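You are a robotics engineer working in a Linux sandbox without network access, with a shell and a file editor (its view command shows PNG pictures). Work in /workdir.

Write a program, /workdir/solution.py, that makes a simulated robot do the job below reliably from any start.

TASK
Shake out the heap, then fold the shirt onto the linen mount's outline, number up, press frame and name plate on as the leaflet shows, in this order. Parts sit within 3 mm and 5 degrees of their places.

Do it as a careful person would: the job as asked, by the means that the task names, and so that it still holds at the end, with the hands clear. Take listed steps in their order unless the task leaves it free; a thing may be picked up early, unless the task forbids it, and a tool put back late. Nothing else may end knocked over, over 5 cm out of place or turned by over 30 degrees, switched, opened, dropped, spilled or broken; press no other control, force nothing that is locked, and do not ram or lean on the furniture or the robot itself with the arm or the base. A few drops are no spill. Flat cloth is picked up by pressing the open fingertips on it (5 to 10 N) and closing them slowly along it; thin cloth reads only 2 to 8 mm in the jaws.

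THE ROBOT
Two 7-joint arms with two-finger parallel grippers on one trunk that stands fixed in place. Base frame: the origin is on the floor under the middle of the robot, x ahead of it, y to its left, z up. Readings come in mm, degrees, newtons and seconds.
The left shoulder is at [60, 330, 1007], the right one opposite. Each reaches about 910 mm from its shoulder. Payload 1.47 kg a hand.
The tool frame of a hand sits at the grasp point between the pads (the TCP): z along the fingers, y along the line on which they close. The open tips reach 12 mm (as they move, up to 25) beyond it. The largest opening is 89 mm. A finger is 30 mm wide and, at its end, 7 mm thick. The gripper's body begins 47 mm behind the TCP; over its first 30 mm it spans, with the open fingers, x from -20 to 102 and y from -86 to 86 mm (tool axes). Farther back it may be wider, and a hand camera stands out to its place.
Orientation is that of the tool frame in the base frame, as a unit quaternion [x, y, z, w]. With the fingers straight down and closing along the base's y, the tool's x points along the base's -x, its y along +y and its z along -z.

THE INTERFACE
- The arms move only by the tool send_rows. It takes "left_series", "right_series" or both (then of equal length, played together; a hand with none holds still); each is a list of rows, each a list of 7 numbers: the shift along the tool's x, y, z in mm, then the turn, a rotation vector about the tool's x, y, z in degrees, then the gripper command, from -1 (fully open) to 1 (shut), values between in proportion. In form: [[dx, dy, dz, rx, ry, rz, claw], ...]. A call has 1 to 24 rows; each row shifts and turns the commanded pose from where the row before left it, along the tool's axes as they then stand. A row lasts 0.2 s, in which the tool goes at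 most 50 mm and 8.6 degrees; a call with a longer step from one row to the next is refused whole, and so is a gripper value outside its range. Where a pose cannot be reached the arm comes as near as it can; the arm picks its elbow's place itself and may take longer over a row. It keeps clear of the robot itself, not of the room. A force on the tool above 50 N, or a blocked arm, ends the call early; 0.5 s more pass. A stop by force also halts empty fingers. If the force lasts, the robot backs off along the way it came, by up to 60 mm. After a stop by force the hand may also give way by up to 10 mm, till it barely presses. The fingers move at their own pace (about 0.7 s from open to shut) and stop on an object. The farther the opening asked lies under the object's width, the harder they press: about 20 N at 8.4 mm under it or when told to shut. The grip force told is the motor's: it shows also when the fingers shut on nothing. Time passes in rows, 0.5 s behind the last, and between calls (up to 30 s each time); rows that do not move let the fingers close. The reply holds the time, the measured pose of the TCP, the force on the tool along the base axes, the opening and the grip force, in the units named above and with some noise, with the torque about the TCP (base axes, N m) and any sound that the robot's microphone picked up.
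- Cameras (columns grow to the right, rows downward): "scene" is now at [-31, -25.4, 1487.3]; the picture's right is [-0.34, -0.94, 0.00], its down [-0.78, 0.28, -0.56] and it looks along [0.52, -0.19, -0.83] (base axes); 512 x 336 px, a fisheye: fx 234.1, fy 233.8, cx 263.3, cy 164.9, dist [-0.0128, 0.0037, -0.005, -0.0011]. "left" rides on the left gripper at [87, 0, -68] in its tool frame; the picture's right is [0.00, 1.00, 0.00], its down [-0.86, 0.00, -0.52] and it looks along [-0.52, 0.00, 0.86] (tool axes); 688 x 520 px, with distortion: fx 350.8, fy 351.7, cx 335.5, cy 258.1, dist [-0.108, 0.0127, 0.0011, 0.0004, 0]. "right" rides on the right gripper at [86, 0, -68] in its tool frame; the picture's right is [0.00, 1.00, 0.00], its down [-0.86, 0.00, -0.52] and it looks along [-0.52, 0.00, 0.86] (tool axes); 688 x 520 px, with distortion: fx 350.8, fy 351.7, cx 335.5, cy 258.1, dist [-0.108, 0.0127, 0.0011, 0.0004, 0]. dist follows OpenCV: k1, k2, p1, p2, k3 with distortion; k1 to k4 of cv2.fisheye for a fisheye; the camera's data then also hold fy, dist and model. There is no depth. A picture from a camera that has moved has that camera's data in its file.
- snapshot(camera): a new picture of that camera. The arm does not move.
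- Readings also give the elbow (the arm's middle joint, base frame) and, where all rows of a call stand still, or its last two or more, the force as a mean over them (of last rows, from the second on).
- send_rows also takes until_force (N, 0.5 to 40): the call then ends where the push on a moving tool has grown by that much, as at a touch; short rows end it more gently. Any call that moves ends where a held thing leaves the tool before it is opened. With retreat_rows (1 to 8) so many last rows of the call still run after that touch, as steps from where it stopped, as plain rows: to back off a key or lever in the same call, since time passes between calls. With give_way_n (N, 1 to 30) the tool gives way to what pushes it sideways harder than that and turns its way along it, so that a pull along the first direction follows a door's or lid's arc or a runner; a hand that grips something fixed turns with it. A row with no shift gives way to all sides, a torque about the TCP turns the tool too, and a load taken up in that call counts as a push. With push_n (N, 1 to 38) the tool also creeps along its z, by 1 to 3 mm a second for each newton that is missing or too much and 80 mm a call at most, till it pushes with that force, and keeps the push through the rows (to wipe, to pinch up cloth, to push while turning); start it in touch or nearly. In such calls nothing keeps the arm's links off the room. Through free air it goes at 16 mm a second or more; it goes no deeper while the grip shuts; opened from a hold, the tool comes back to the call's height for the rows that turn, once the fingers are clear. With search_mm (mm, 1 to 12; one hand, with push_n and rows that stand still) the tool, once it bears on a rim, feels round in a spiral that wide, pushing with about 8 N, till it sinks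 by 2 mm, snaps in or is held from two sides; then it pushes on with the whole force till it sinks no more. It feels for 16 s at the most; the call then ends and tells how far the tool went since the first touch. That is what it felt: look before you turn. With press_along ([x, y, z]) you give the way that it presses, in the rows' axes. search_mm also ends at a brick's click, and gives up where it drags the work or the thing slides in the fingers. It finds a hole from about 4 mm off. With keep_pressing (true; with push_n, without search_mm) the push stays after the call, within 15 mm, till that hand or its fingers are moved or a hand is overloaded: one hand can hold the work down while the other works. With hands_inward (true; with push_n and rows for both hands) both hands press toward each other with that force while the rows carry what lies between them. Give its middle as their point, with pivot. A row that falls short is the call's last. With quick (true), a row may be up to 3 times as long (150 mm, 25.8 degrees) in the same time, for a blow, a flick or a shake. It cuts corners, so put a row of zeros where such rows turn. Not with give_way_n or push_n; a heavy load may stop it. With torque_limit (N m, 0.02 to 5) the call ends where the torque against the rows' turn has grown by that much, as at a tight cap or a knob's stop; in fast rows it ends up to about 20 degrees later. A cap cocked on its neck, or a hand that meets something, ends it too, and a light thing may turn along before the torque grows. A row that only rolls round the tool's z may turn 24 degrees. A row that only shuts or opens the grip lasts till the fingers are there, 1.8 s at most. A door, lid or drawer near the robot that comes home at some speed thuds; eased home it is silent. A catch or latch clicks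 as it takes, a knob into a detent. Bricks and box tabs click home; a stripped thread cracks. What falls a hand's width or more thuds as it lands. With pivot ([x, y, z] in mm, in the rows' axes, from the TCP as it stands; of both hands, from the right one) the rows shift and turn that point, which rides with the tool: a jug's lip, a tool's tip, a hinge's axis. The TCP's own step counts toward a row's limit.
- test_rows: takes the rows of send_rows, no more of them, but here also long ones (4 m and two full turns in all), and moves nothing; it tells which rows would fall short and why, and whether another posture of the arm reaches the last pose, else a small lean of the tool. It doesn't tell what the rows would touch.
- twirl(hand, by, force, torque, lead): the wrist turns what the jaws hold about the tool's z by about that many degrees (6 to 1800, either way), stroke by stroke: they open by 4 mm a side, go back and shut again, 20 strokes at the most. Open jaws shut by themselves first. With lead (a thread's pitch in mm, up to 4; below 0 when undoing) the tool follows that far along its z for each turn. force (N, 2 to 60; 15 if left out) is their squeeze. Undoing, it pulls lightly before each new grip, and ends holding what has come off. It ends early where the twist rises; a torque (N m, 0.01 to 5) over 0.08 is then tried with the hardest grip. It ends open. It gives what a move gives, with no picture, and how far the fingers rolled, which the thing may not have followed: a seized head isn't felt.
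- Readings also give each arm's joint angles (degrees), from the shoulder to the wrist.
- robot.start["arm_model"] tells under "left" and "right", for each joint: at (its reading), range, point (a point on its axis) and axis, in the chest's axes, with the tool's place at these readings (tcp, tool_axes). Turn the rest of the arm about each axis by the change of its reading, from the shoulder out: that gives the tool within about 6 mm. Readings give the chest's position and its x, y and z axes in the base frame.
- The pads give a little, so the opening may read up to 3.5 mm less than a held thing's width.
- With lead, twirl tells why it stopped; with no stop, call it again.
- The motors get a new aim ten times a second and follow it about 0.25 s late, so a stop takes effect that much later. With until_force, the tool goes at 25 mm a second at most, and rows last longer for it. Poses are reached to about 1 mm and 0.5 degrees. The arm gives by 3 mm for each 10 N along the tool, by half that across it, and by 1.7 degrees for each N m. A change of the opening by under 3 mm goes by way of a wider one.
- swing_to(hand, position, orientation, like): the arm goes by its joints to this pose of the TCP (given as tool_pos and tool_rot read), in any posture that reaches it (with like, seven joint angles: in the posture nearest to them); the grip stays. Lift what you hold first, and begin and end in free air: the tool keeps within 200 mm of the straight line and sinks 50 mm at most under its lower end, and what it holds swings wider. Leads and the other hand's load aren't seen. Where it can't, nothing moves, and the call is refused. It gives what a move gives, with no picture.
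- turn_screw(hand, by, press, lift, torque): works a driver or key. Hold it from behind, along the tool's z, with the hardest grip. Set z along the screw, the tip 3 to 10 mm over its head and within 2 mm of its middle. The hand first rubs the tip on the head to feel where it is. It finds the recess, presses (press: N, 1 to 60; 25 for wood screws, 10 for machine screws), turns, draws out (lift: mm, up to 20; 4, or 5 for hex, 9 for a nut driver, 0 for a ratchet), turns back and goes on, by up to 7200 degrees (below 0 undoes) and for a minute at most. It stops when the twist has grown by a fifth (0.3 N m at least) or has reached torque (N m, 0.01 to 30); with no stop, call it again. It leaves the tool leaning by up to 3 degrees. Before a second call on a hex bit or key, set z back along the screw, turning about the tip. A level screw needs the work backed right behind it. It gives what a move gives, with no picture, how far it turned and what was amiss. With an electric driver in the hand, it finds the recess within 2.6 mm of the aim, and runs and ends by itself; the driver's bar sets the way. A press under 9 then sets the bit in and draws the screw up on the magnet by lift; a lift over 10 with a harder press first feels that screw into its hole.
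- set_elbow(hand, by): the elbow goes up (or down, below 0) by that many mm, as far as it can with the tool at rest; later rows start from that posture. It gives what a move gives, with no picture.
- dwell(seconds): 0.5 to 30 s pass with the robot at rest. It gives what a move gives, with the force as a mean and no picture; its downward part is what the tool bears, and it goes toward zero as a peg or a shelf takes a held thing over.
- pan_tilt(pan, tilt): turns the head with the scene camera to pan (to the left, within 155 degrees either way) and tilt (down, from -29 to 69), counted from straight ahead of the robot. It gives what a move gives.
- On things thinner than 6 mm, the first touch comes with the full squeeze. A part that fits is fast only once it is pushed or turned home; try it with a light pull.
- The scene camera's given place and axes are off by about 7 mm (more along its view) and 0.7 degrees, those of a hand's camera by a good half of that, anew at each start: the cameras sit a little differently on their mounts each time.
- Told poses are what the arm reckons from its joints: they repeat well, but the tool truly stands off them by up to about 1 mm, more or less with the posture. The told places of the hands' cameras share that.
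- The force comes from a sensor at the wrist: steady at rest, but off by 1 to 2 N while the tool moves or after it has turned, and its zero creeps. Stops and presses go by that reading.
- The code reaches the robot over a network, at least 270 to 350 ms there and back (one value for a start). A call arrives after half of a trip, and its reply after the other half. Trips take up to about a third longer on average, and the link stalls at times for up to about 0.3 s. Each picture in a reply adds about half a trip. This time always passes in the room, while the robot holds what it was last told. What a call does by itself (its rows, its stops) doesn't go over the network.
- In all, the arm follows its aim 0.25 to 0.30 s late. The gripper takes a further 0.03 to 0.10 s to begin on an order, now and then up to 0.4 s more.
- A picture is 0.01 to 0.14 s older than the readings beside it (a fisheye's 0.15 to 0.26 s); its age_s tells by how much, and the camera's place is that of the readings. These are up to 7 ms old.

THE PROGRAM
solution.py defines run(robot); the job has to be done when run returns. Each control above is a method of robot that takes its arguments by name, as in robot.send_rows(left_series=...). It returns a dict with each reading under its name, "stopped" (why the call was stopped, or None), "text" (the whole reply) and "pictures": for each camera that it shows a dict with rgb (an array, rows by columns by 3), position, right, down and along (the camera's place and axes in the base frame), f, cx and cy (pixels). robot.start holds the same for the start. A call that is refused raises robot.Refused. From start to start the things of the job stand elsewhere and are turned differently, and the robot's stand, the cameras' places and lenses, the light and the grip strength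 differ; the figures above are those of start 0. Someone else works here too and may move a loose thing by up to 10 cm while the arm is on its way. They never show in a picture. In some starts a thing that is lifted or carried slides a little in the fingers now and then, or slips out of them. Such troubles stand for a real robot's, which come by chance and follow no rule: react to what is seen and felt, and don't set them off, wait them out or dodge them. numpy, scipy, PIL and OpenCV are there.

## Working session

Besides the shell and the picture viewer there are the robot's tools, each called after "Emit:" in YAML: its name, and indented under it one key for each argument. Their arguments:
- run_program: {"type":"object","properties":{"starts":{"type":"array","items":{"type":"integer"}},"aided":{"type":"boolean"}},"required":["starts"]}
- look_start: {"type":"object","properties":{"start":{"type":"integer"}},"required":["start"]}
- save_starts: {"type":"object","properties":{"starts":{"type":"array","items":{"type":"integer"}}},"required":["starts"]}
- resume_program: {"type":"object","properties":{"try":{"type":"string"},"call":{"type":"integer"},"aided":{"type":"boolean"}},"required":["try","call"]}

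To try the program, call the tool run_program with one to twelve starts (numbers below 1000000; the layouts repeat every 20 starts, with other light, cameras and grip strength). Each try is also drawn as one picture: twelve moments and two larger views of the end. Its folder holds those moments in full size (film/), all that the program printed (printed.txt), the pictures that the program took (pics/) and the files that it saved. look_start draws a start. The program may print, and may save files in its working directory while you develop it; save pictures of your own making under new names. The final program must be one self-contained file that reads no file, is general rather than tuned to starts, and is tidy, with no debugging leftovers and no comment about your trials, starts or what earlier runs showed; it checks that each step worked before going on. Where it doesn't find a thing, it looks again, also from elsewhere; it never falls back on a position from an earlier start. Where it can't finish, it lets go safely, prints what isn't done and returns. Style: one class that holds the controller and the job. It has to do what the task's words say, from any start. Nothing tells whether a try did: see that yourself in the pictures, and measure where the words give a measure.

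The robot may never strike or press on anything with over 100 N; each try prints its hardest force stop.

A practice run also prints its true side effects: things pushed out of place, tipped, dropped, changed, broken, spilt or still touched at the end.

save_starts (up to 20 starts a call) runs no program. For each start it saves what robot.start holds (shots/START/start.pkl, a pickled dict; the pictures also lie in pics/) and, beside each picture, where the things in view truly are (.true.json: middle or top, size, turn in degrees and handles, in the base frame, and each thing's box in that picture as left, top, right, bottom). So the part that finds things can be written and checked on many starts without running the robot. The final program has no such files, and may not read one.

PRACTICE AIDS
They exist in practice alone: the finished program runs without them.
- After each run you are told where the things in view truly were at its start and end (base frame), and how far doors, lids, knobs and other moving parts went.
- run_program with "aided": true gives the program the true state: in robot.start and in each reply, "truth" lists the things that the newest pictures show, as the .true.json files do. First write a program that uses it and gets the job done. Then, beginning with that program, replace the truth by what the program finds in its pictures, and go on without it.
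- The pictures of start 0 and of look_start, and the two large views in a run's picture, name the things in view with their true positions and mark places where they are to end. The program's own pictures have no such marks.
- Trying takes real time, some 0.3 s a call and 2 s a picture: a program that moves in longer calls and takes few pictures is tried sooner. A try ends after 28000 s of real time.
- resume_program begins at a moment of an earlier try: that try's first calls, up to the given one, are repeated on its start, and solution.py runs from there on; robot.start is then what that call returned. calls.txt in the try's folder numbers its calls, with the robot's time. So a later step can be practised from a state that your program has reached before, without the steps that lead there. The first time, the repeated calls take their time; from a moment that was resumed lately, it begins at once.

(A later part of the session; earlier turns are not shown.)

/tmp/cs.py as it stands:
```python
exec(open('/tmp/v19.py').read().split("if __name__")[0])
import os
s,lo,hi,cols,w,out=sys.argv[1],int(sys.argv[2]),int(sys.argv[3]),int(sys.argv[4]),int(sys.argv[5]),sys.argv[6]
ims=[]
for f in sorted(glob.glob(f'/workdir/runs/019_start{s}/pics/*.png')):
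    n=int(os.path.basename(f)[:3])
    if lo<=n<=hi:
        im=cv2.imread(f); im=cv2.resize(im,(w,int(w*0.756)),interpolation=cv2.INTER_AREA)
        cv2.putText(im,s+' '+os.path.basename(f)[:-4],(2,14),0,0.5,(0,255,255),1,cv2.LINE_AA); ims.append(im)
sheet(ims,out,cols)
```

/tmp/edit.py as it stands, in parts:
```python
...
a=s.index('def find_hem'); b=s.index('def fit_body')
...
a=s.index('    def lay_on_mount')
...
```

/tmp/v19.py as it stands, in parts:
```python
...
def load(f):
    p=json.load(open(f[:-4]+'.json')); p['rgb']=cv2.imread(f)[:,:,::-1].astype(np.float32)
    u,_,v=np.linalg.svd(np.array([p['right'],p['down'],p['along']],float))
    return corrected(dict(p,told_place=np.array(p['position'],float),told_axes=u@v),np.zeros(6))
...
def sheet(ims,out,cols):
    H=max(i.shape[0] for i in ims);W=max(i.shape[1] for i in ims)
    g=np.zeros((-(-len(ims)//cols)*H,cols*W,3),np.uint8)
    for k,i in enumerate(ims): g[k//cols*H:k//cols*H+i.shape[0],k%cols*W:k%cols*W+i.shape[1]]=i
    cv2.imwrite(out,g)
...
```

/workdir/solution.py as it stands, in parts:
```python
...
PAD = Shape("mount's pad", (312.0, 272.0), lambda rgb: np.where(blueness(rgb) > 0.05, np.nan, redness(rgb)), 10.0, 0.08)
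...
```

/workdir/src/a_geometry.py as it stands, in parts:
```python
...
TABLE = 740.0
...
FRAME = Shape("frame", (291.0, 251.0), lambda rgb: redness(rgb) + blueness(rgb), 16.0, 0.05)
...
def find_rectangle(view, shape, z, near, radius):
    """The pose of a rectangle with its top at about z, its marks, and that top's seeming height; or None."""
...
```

View /tmp/a.png

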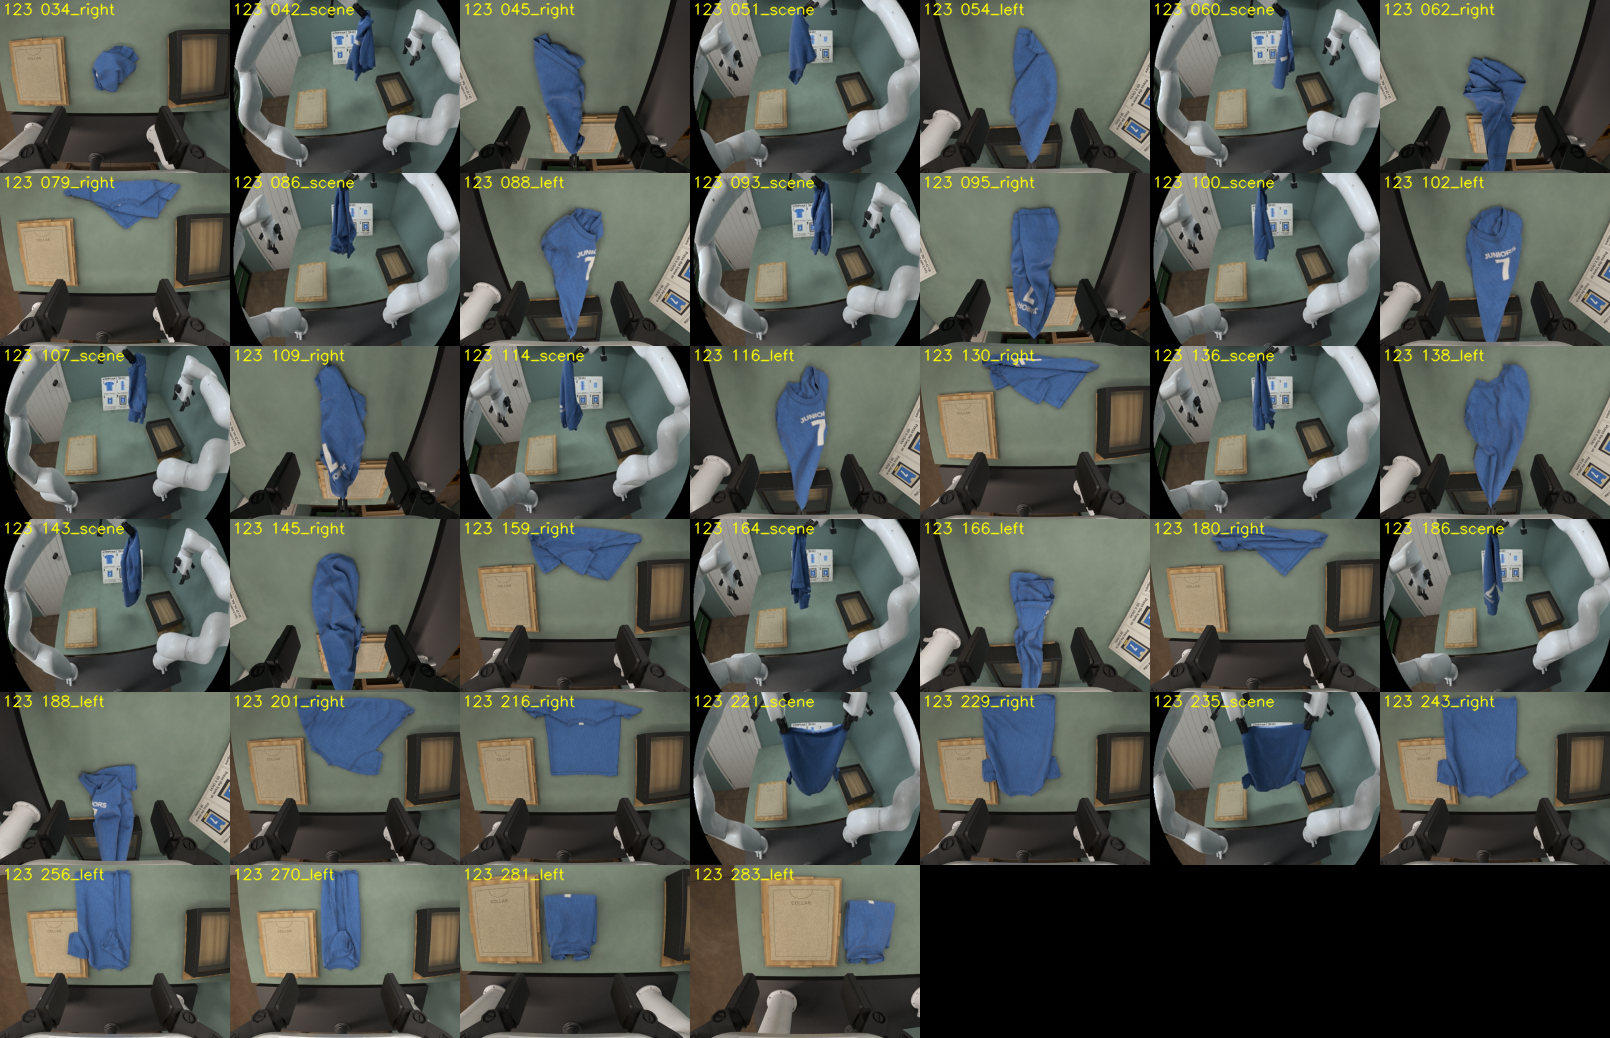

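View /tmp/b.png

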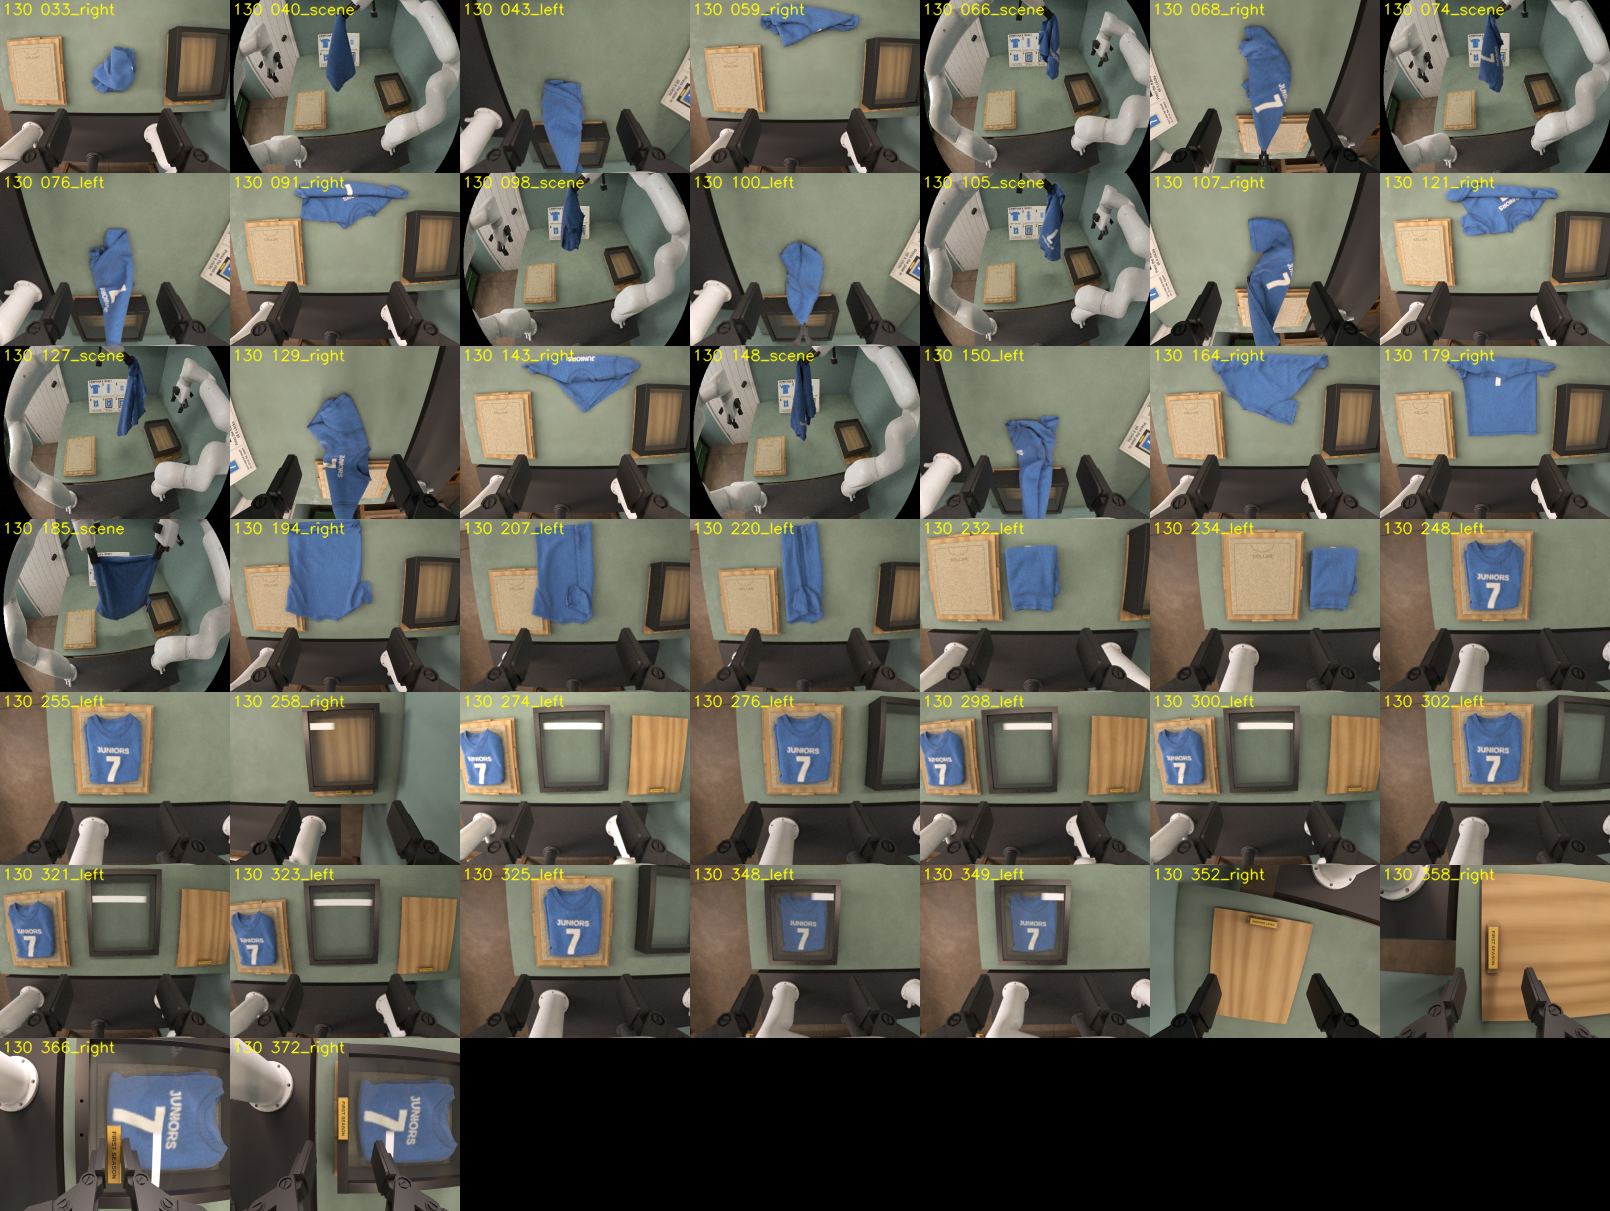

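```bash
cd /workdir; p(){ echo "== $1"; awk -v a=$2 -v b=$3 '$1>=a&&$1<=b{printf "%s:%s:%s ",$1,$2,substr($4,1,4)}' runs/019_start$1/calls.txt; echo; }
p 130 238 328; p 121 180 240; p 122 200 250; p 135 195 225; p 137 190 220; p 128 190 205
python3 /tmp/cs.py 121 194 290 6 260 /tmp/a1.png; python3 /tmp/cs.py 122 235 290 6 260 /tmp/a2.png; python3 - <<'EOF'
import cv2,numpy as np
cv2.imwrite('/tmp/a.png',np.vstack([cv2.imread('/tmp/a1.png'),cv2.imread('/tmp/a2.png')]))
EOF
cat > /tmp/fr.py <<'EOF'
exec(open('/tmp/v19.py').read().split("if __name__")[0])
for s,ns in ((130,(274,298,300,321,323)),(121,(211,230,232))):
    for n in ns:
        v=load(f'/workdir/runs/019_start{s}/pics/{n:03d}_left.png'); r=find_rectangle(v,FRAME,TABLE+72,v['place'][:2],140)
        print(s,n,None if r is None else (np.round(r[0],1),round(r[2]-740,1)))
EOF
python3 /tmp/fr.py; ls runs/019_start130/film runs/019_start121/film
```

```text
== 130
238:665.0:send 239:667.1:swin 240:668.4:send 241:670.2:send 242:673.3:send 243:674.3:send 244:677.4:send 245:678.4:send 246:680.7:send 247:683.2:send 248:686.9:send 249:689.9:send 250:692.6:swin 251:694.7:send 252:696.8:swin 253:698.4:send 254:701.0:swin 255:701.3:snap 256:704.0:swin 257:704.4:snap 258:707.9:swin 259:708.1:snap 260:712.6:swin 261:714.6:swin 262:715.8:send 263:718.0:swin 264:719.3:send 265:721.2:send 266:723.4:send 267:724.4:send 268:727.4:send 269:728.4:send 270:730.9:send 271:734.0:send 272:735.9:swin 273:737.2:send 274:739.2:swin 275:740.5:send 276:743.5:swin 277:743.8:snap 278:747.3:swin 279:747.6:snap 280:751.4:swin 281:751.7:snap 282:756.8:swin 283:758.9:swin 284:760.2:send 285:763.2:swin 286:765.2:send 287:767.1:send 288:770.0:send 289:771.0:send 290:774.0:send 291:775.1:send 292:777.7:send 293:782.8:send 294:784.5:send 295:786.8:send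 296:788.3:send 297:789.7:send 298:792.5:send 299:794.7:swin 300:796.0:send 301:797.6:swin 302:798.9:send 303:799.2:snap 304:800.8:snap 305:804.7:swin 306:807.2:swin 307:807.5:snap 308:810.4:swin 309:815.6:swin 310:816.9:send 311:818.8:send 312:819.1:snap 313:821.0:send 314:823.5:send 315:827.1:send 316:828.8:send 317:833.5:send 318:836.3:send 319:838.0:send 320:838.3:snap 321:841.4:send 322:843.5:send 323:850.7:send 324:853.2:send 325:854.8:send 326:855.1:snap 327:858.6:swin 328:859.9:send 
== 121
180:484.1:send 181:485.2:send 182:489.3:send 183:491.7:send 184:493.7:swin 185:495.0:send 186:497.3:swin 187:498.6:send 188:501.6:swin 189:502.0:snap 190:505.3:swin 191:505.6:snap 192:509.4:swin 193:509.7:snap 194:514.6:swin 195:517.5:swin 196:518.8:send 197:521.7:swin 198:523.7:send 199:526.4:send 200:529.5:send 201:530.6:send 202:533.6:send 203:534.6:send 204:536.9:send 205:541.8:send 206:543.5:send 207:546.8:send 208:549.9:send 209:552.4:swin 210:554.0:send 211:555.5:swin 212:556.7:send 213:557.0:snap 214:559.3:swin 215:559.6:snap 216:563.2:swin 217:565.7:swin 218:566.0:snap 219:568.8:swin 220:574.0:swin 221:575.3:send 222:577.1:send 223:577.5:snap 224:579.4:send 225:581.9:send 226:585.5:send 227:588.8:send 228:590.5:send 229:595.2:send 230:598.0:send 231:599.7:send 232:600.0:snap 233:603.1:send 234:605.0:send 235:612.3:send 236:614.5:send 237:616.2:send 238:616.5:snap 239:620.8:swin 240:622.9:send 
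== 122
200:530.6:snap 201:533.3:swin 202:538.4:swin 203:539.6:send 204:541.5:send 205:541.8:snap 206:543.7:send 207:546.2:send 208:549.8:send 209:551.4:send 210:556.0:send 211:559.4:send 212:560.7:send 213:564.5:swin 214:565.8:send 215:568.0:swin 216:568.4:snap 217:571.7:swin 218:574.1:swin 219:574.4:snap 220:576.2:swin 221:576.6:snap 222:579.3:swin 223:579.6:snap 224:582.9:swin 225:583.2:snap 226:586.7:swin 227:591.1:swin 228:592.5:send 229:594.4:send 230:594.7:snap 231:596.5:send 232:599.8:send 233:603.4:send 234:605.1:send 235:608.1:send 236:610.9:send 237:612.6:send 238:612.9:snap 239:616.2:send 240:618.0:send 241:622.8:send 242:625.0:send 243:627.4:send 244:627.8:snap 245:631.3:swin 246:632.5:send 
== 135
195:521.4:send 196:525.0:send 197:526.7:send 198:531.4:send 199:534.2:send 200:535.9:send 201:536.2:snap 202:539.3:send 203:541.3:send 204:547.0:send 205:549.1:send 206:550.6:swin 207:551.9:send 208:554.3:send 209:555.9:send 210:557.3:send 211:560.5:send 212:561.6:send 213:563.1:send 214:564.2:send 215:565.9:swin 216:567.2:send 217:568.8:send 218:569.1:snap 219:572.6:swin 220:574.0:send 
== 137
190:501.6:send 191:504.2:send 192:508.0:send 193:509.7:send 194:514.4:send 195:517.5:send 196:519.2:send 197:519.5:snap 198:522.9:send 199:525.5:send 200:527.4:send 201:529.0:swin 202:530.9:send 203:533.4:send 204:535.0:send 205:536.5:send 206:539.1:send 207:540.3:send 208:541.9:send 209:543.1:send 210:544.8:swin 211:546.1:send 212:547.7:send 213:548.1:snap 214:551.8:swin 215:553.0:send 
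== 128
190:499.7:send 191:503.3:send 192:505.1:send 193:510.5:send 194:513.4:send 195:515.9:send 196:516.3:snap 197:519.7:send 198:521.9:send 199:524.4:send 200:527.1:send 201:528.7:send 202:529.1:snap 203:533.4:swin 204:535.5:send 
130 274 (array([ 405.4, -110.3,    2.1]), np.float64(67.6))
130 298 (array([401. , -69.4,   1.9]), np.float64(68.2))
130 300 (array([401.3, -69.5,   1.9]), np.float64(67.9))
130 321 (array([ 436.6, -107. ,    1.4]), np.float64(66.9))
130 323 (array([ 436.7, -107.4,    1.5]), np.float64(67.3))
121 211 (array([ 426.8, -110.2,   -1.2]), np.float64(69.8))
121 230 (array([486.8, -61. ,  -1.2]), np.float64(70.1))
121 232 (array([487.7, -60.8,  -1.2]), np.float64(69.6))
runs/019_start121/film:
00_0s.png
01_26s.png
02_65s.png
03_82s.png
04_105s.png
05_156s.png
06_196s.png
07_264s.png
08_331s.png
09_414s.png
10_577s.png
11_623s.png

runs/019_start130/film:
00_0s.png
01_40s.png
02_81s.png
03_128s.png
04_179s.png
05_232s.png
06_288s.png
07_399s.png
08_532s.png
09_660s.png
10_774s.png
11_860s.png
```

View /tmp/a.png

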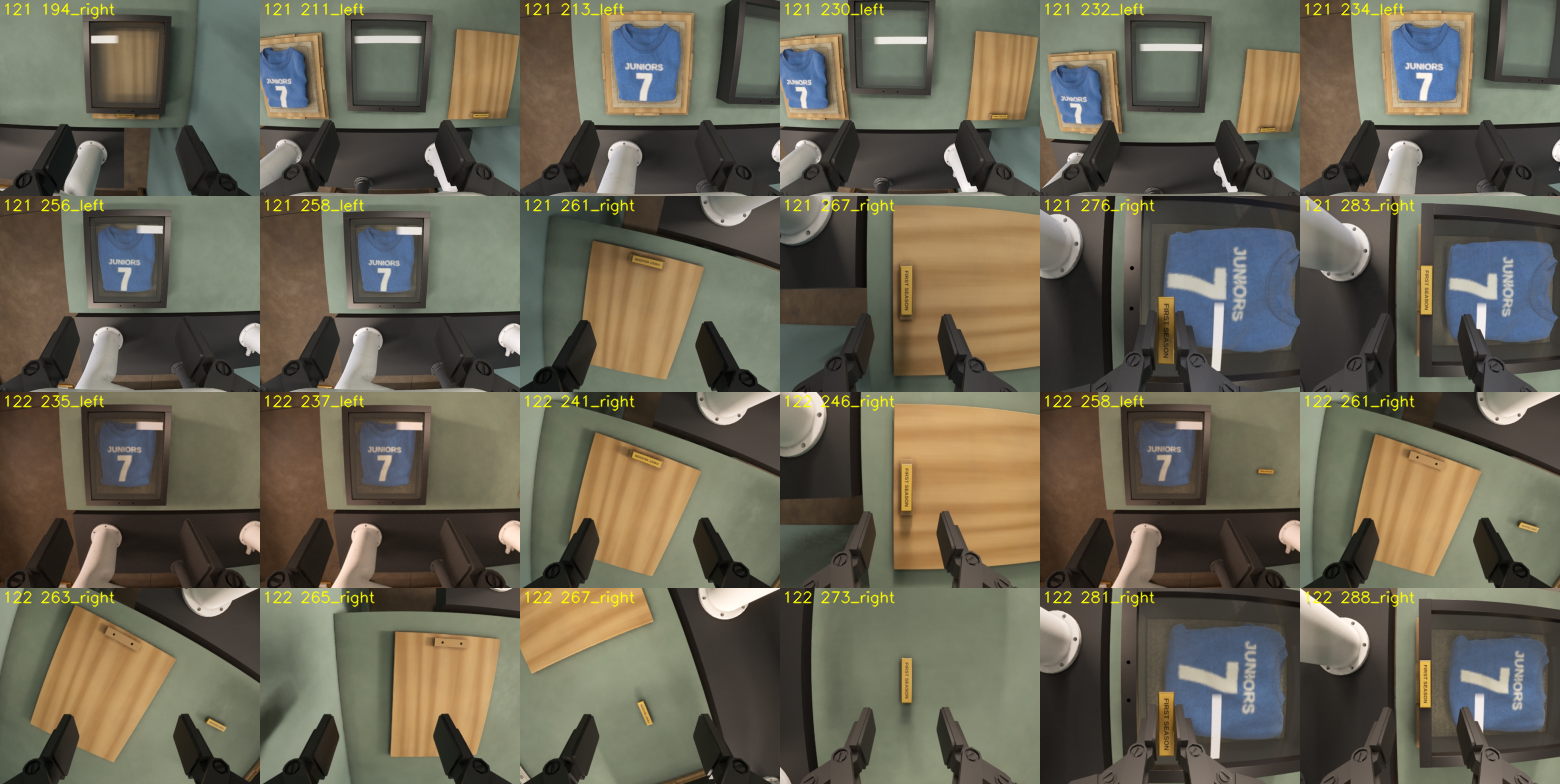

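```bash
cd /workdir; p(){ echo "== $1"; awk -v a=$2 -v b=$3 '$1>=a&&$1<=b{printf "%s:%s:%s ",$1,$2,substr($4,1,4)}' runs/019_start$1/calls.txt; echo; }
p 130 208 258; p 121 158 193
cat > /tmp/fr.py <<'EOF'
exec(open('/tmp/v19.py').read().split("if __name__")[0])
for n in (10,12,164,178,185,189,207):
    v=load(f'/workdir/runs/019_start139/pics/{n:03d}_left.png'); r=find_rectangle(v,PAD,TABLE+18,np.clip(v['place'][:2],(0,130),(900,400)),140)
    print(139,n,None if r is None else (np.round(r[0],1),round(r[2]-740,1)))
EOF
python3 /tmp/fr.py
python3 - <<'EOF'
exec(open('/tmp/v19.py').read().split("if __name__")[0])
last={121:283,122:288,123:378,124:237,128:242,130:372,132:226,134:256,135:260,137:256,138:248,139:257}
ims=[]
for s,n in last.items():
    im=cv2.resize(cv2.imread(f'/workdir/runs/019_start{s}/pics/{n:03d}_right.png'),(344,260),interpolation=cv2.INTER_AREA)
    cv2.putText(im,str(s),(2,14),0,0.5,(0,255,255),1,cv2.LINE_AA); ims.append(im)
sheet(ims,'/tmp/a.png',4)
EOF
python3 /tmp/cs.py 139 31 257 7 230 /tmp/b.png; cmp solution.py runs/019_start139/solution.py && echo "tried file = final file"
```

```text
== 130
208:595.7:snap 209:598.1:swin 210:599.4:send 211:603.1:send 212:605.4:swin 213:606.6:send 214:608.8:swin 215:609.1:snap 216:611.6:swin 217:614.6:swin 218:614.9:snap 219:619.5:swin 220:622.0:swin 221:623.3:send 222:625.1:send 223:628.1:send 224:629.1:send 225:631.6:send 226:637.3:send 227:638.7:send 228:641.0:send 229:643.9:send 230:645.9:swin 231:647.2:send 232:650.4:swin 233:650.7:snap 234:655.0:swin 235:655.3:snap 236:660.0:swin 237:662.9:swin 238:665.0:send 239:667.1:swin 240:668.4:send 241:670.2:send 242:673.3:send 243:674.3:send 244:677.4:send 245:678.4:send 246:680.7:send 247:683.2:send 248:686.9:send 249:689.9:send 250:692.6:swin 251:694.7:send 252:696.8:swin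 253:698.4:send 254:701.0:swin 255:701.3:snap 256:704.0:swin 257:704.4:snap 258:707.9:swin 
== 121
158:433.2:swin 159:434.8:send 160:436.7:send 161:439.6:send 162:440.7:send 163:443.1:send 164:448.8:send 165:451.1:send 166:453.2:send 167:456.3:send 168:458.3:swin 169:459.6:send 170:462.7:swin 171:463.0:snap 172:467.5:swin 173:467.8:snap 174:472.5:swin 175:474.5:swin 176:475.8:send 177:477.9:swin 178:480.0:send 179:481.9:send 180:484.1:send 181:485.2:send 182:489.3:send 183:491.7:send 184:493.7:swin 185:495.0:send 186:497.3:swin 187:498.6:send 188:501.6:swin 189:502.0:snap 190:505.3:swin 191:505.6:snap 192:509.4:swin 193:509.7:snap 
139 10 (array([3.811e+02, 1.467e+02, 1.000e-01]), np.float64(21.7))
139 12 (array([380.9, 146.1,   0. ]), np.float64(19.5))
139 164 (array([3.812e+02, 1.566e+02, 2.000e-01]), np.float64(19.4))
139 178 (array([3.813e+02, 1.572e+02, 2.000e-01]), np.float64(19.0))
139 185 (array([3.813e+02, 1.575e+02, 2.000e-01]), np.float64(19.2))
tried file = final fileTraceback (most recent call last):
  File "/tmp/fr.py", line 3, in <module>
    v=load(f'/workdir/runs/019_start139/pics/{n:03d}_left.png'); r=find_rectangle(v,PAD,TABLE+18,np.clip(v['place'][:2],(0,130),(900,400)),140)
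  File "<string>", line 5, in load
FileNotFoundError: [Errno 2] No such file or directory: '/workdir/runs/019_start139/pics/189_left.json'
```

View /tmp/a.png

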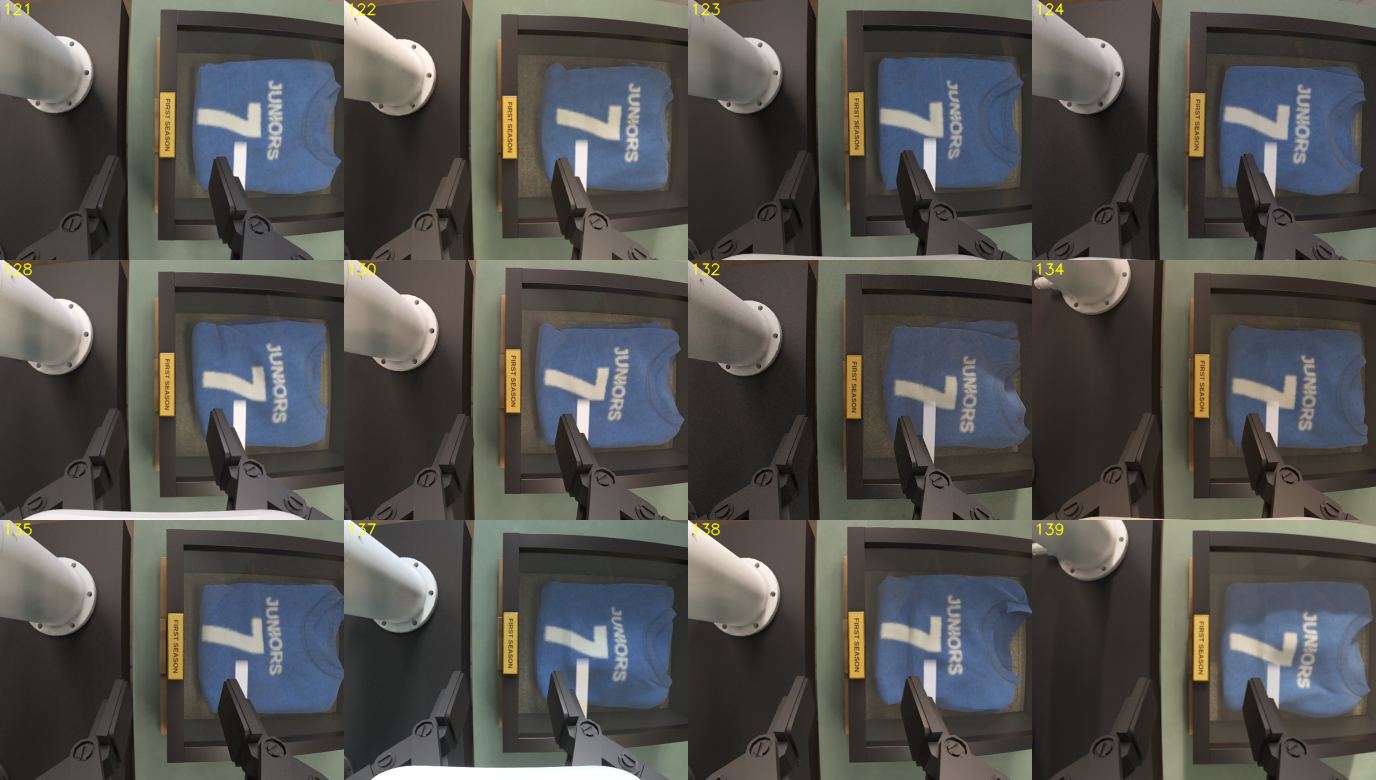

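View /tmp/b.png

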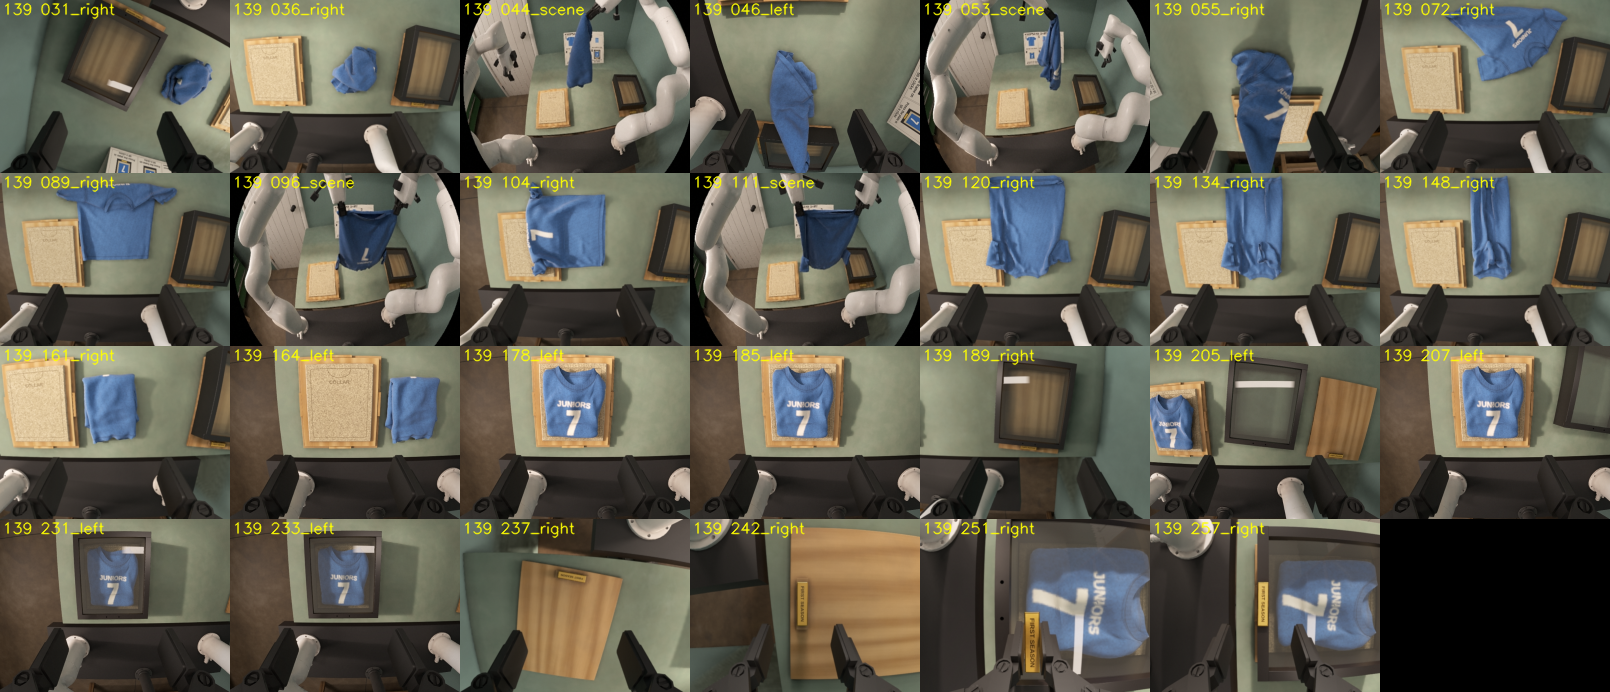

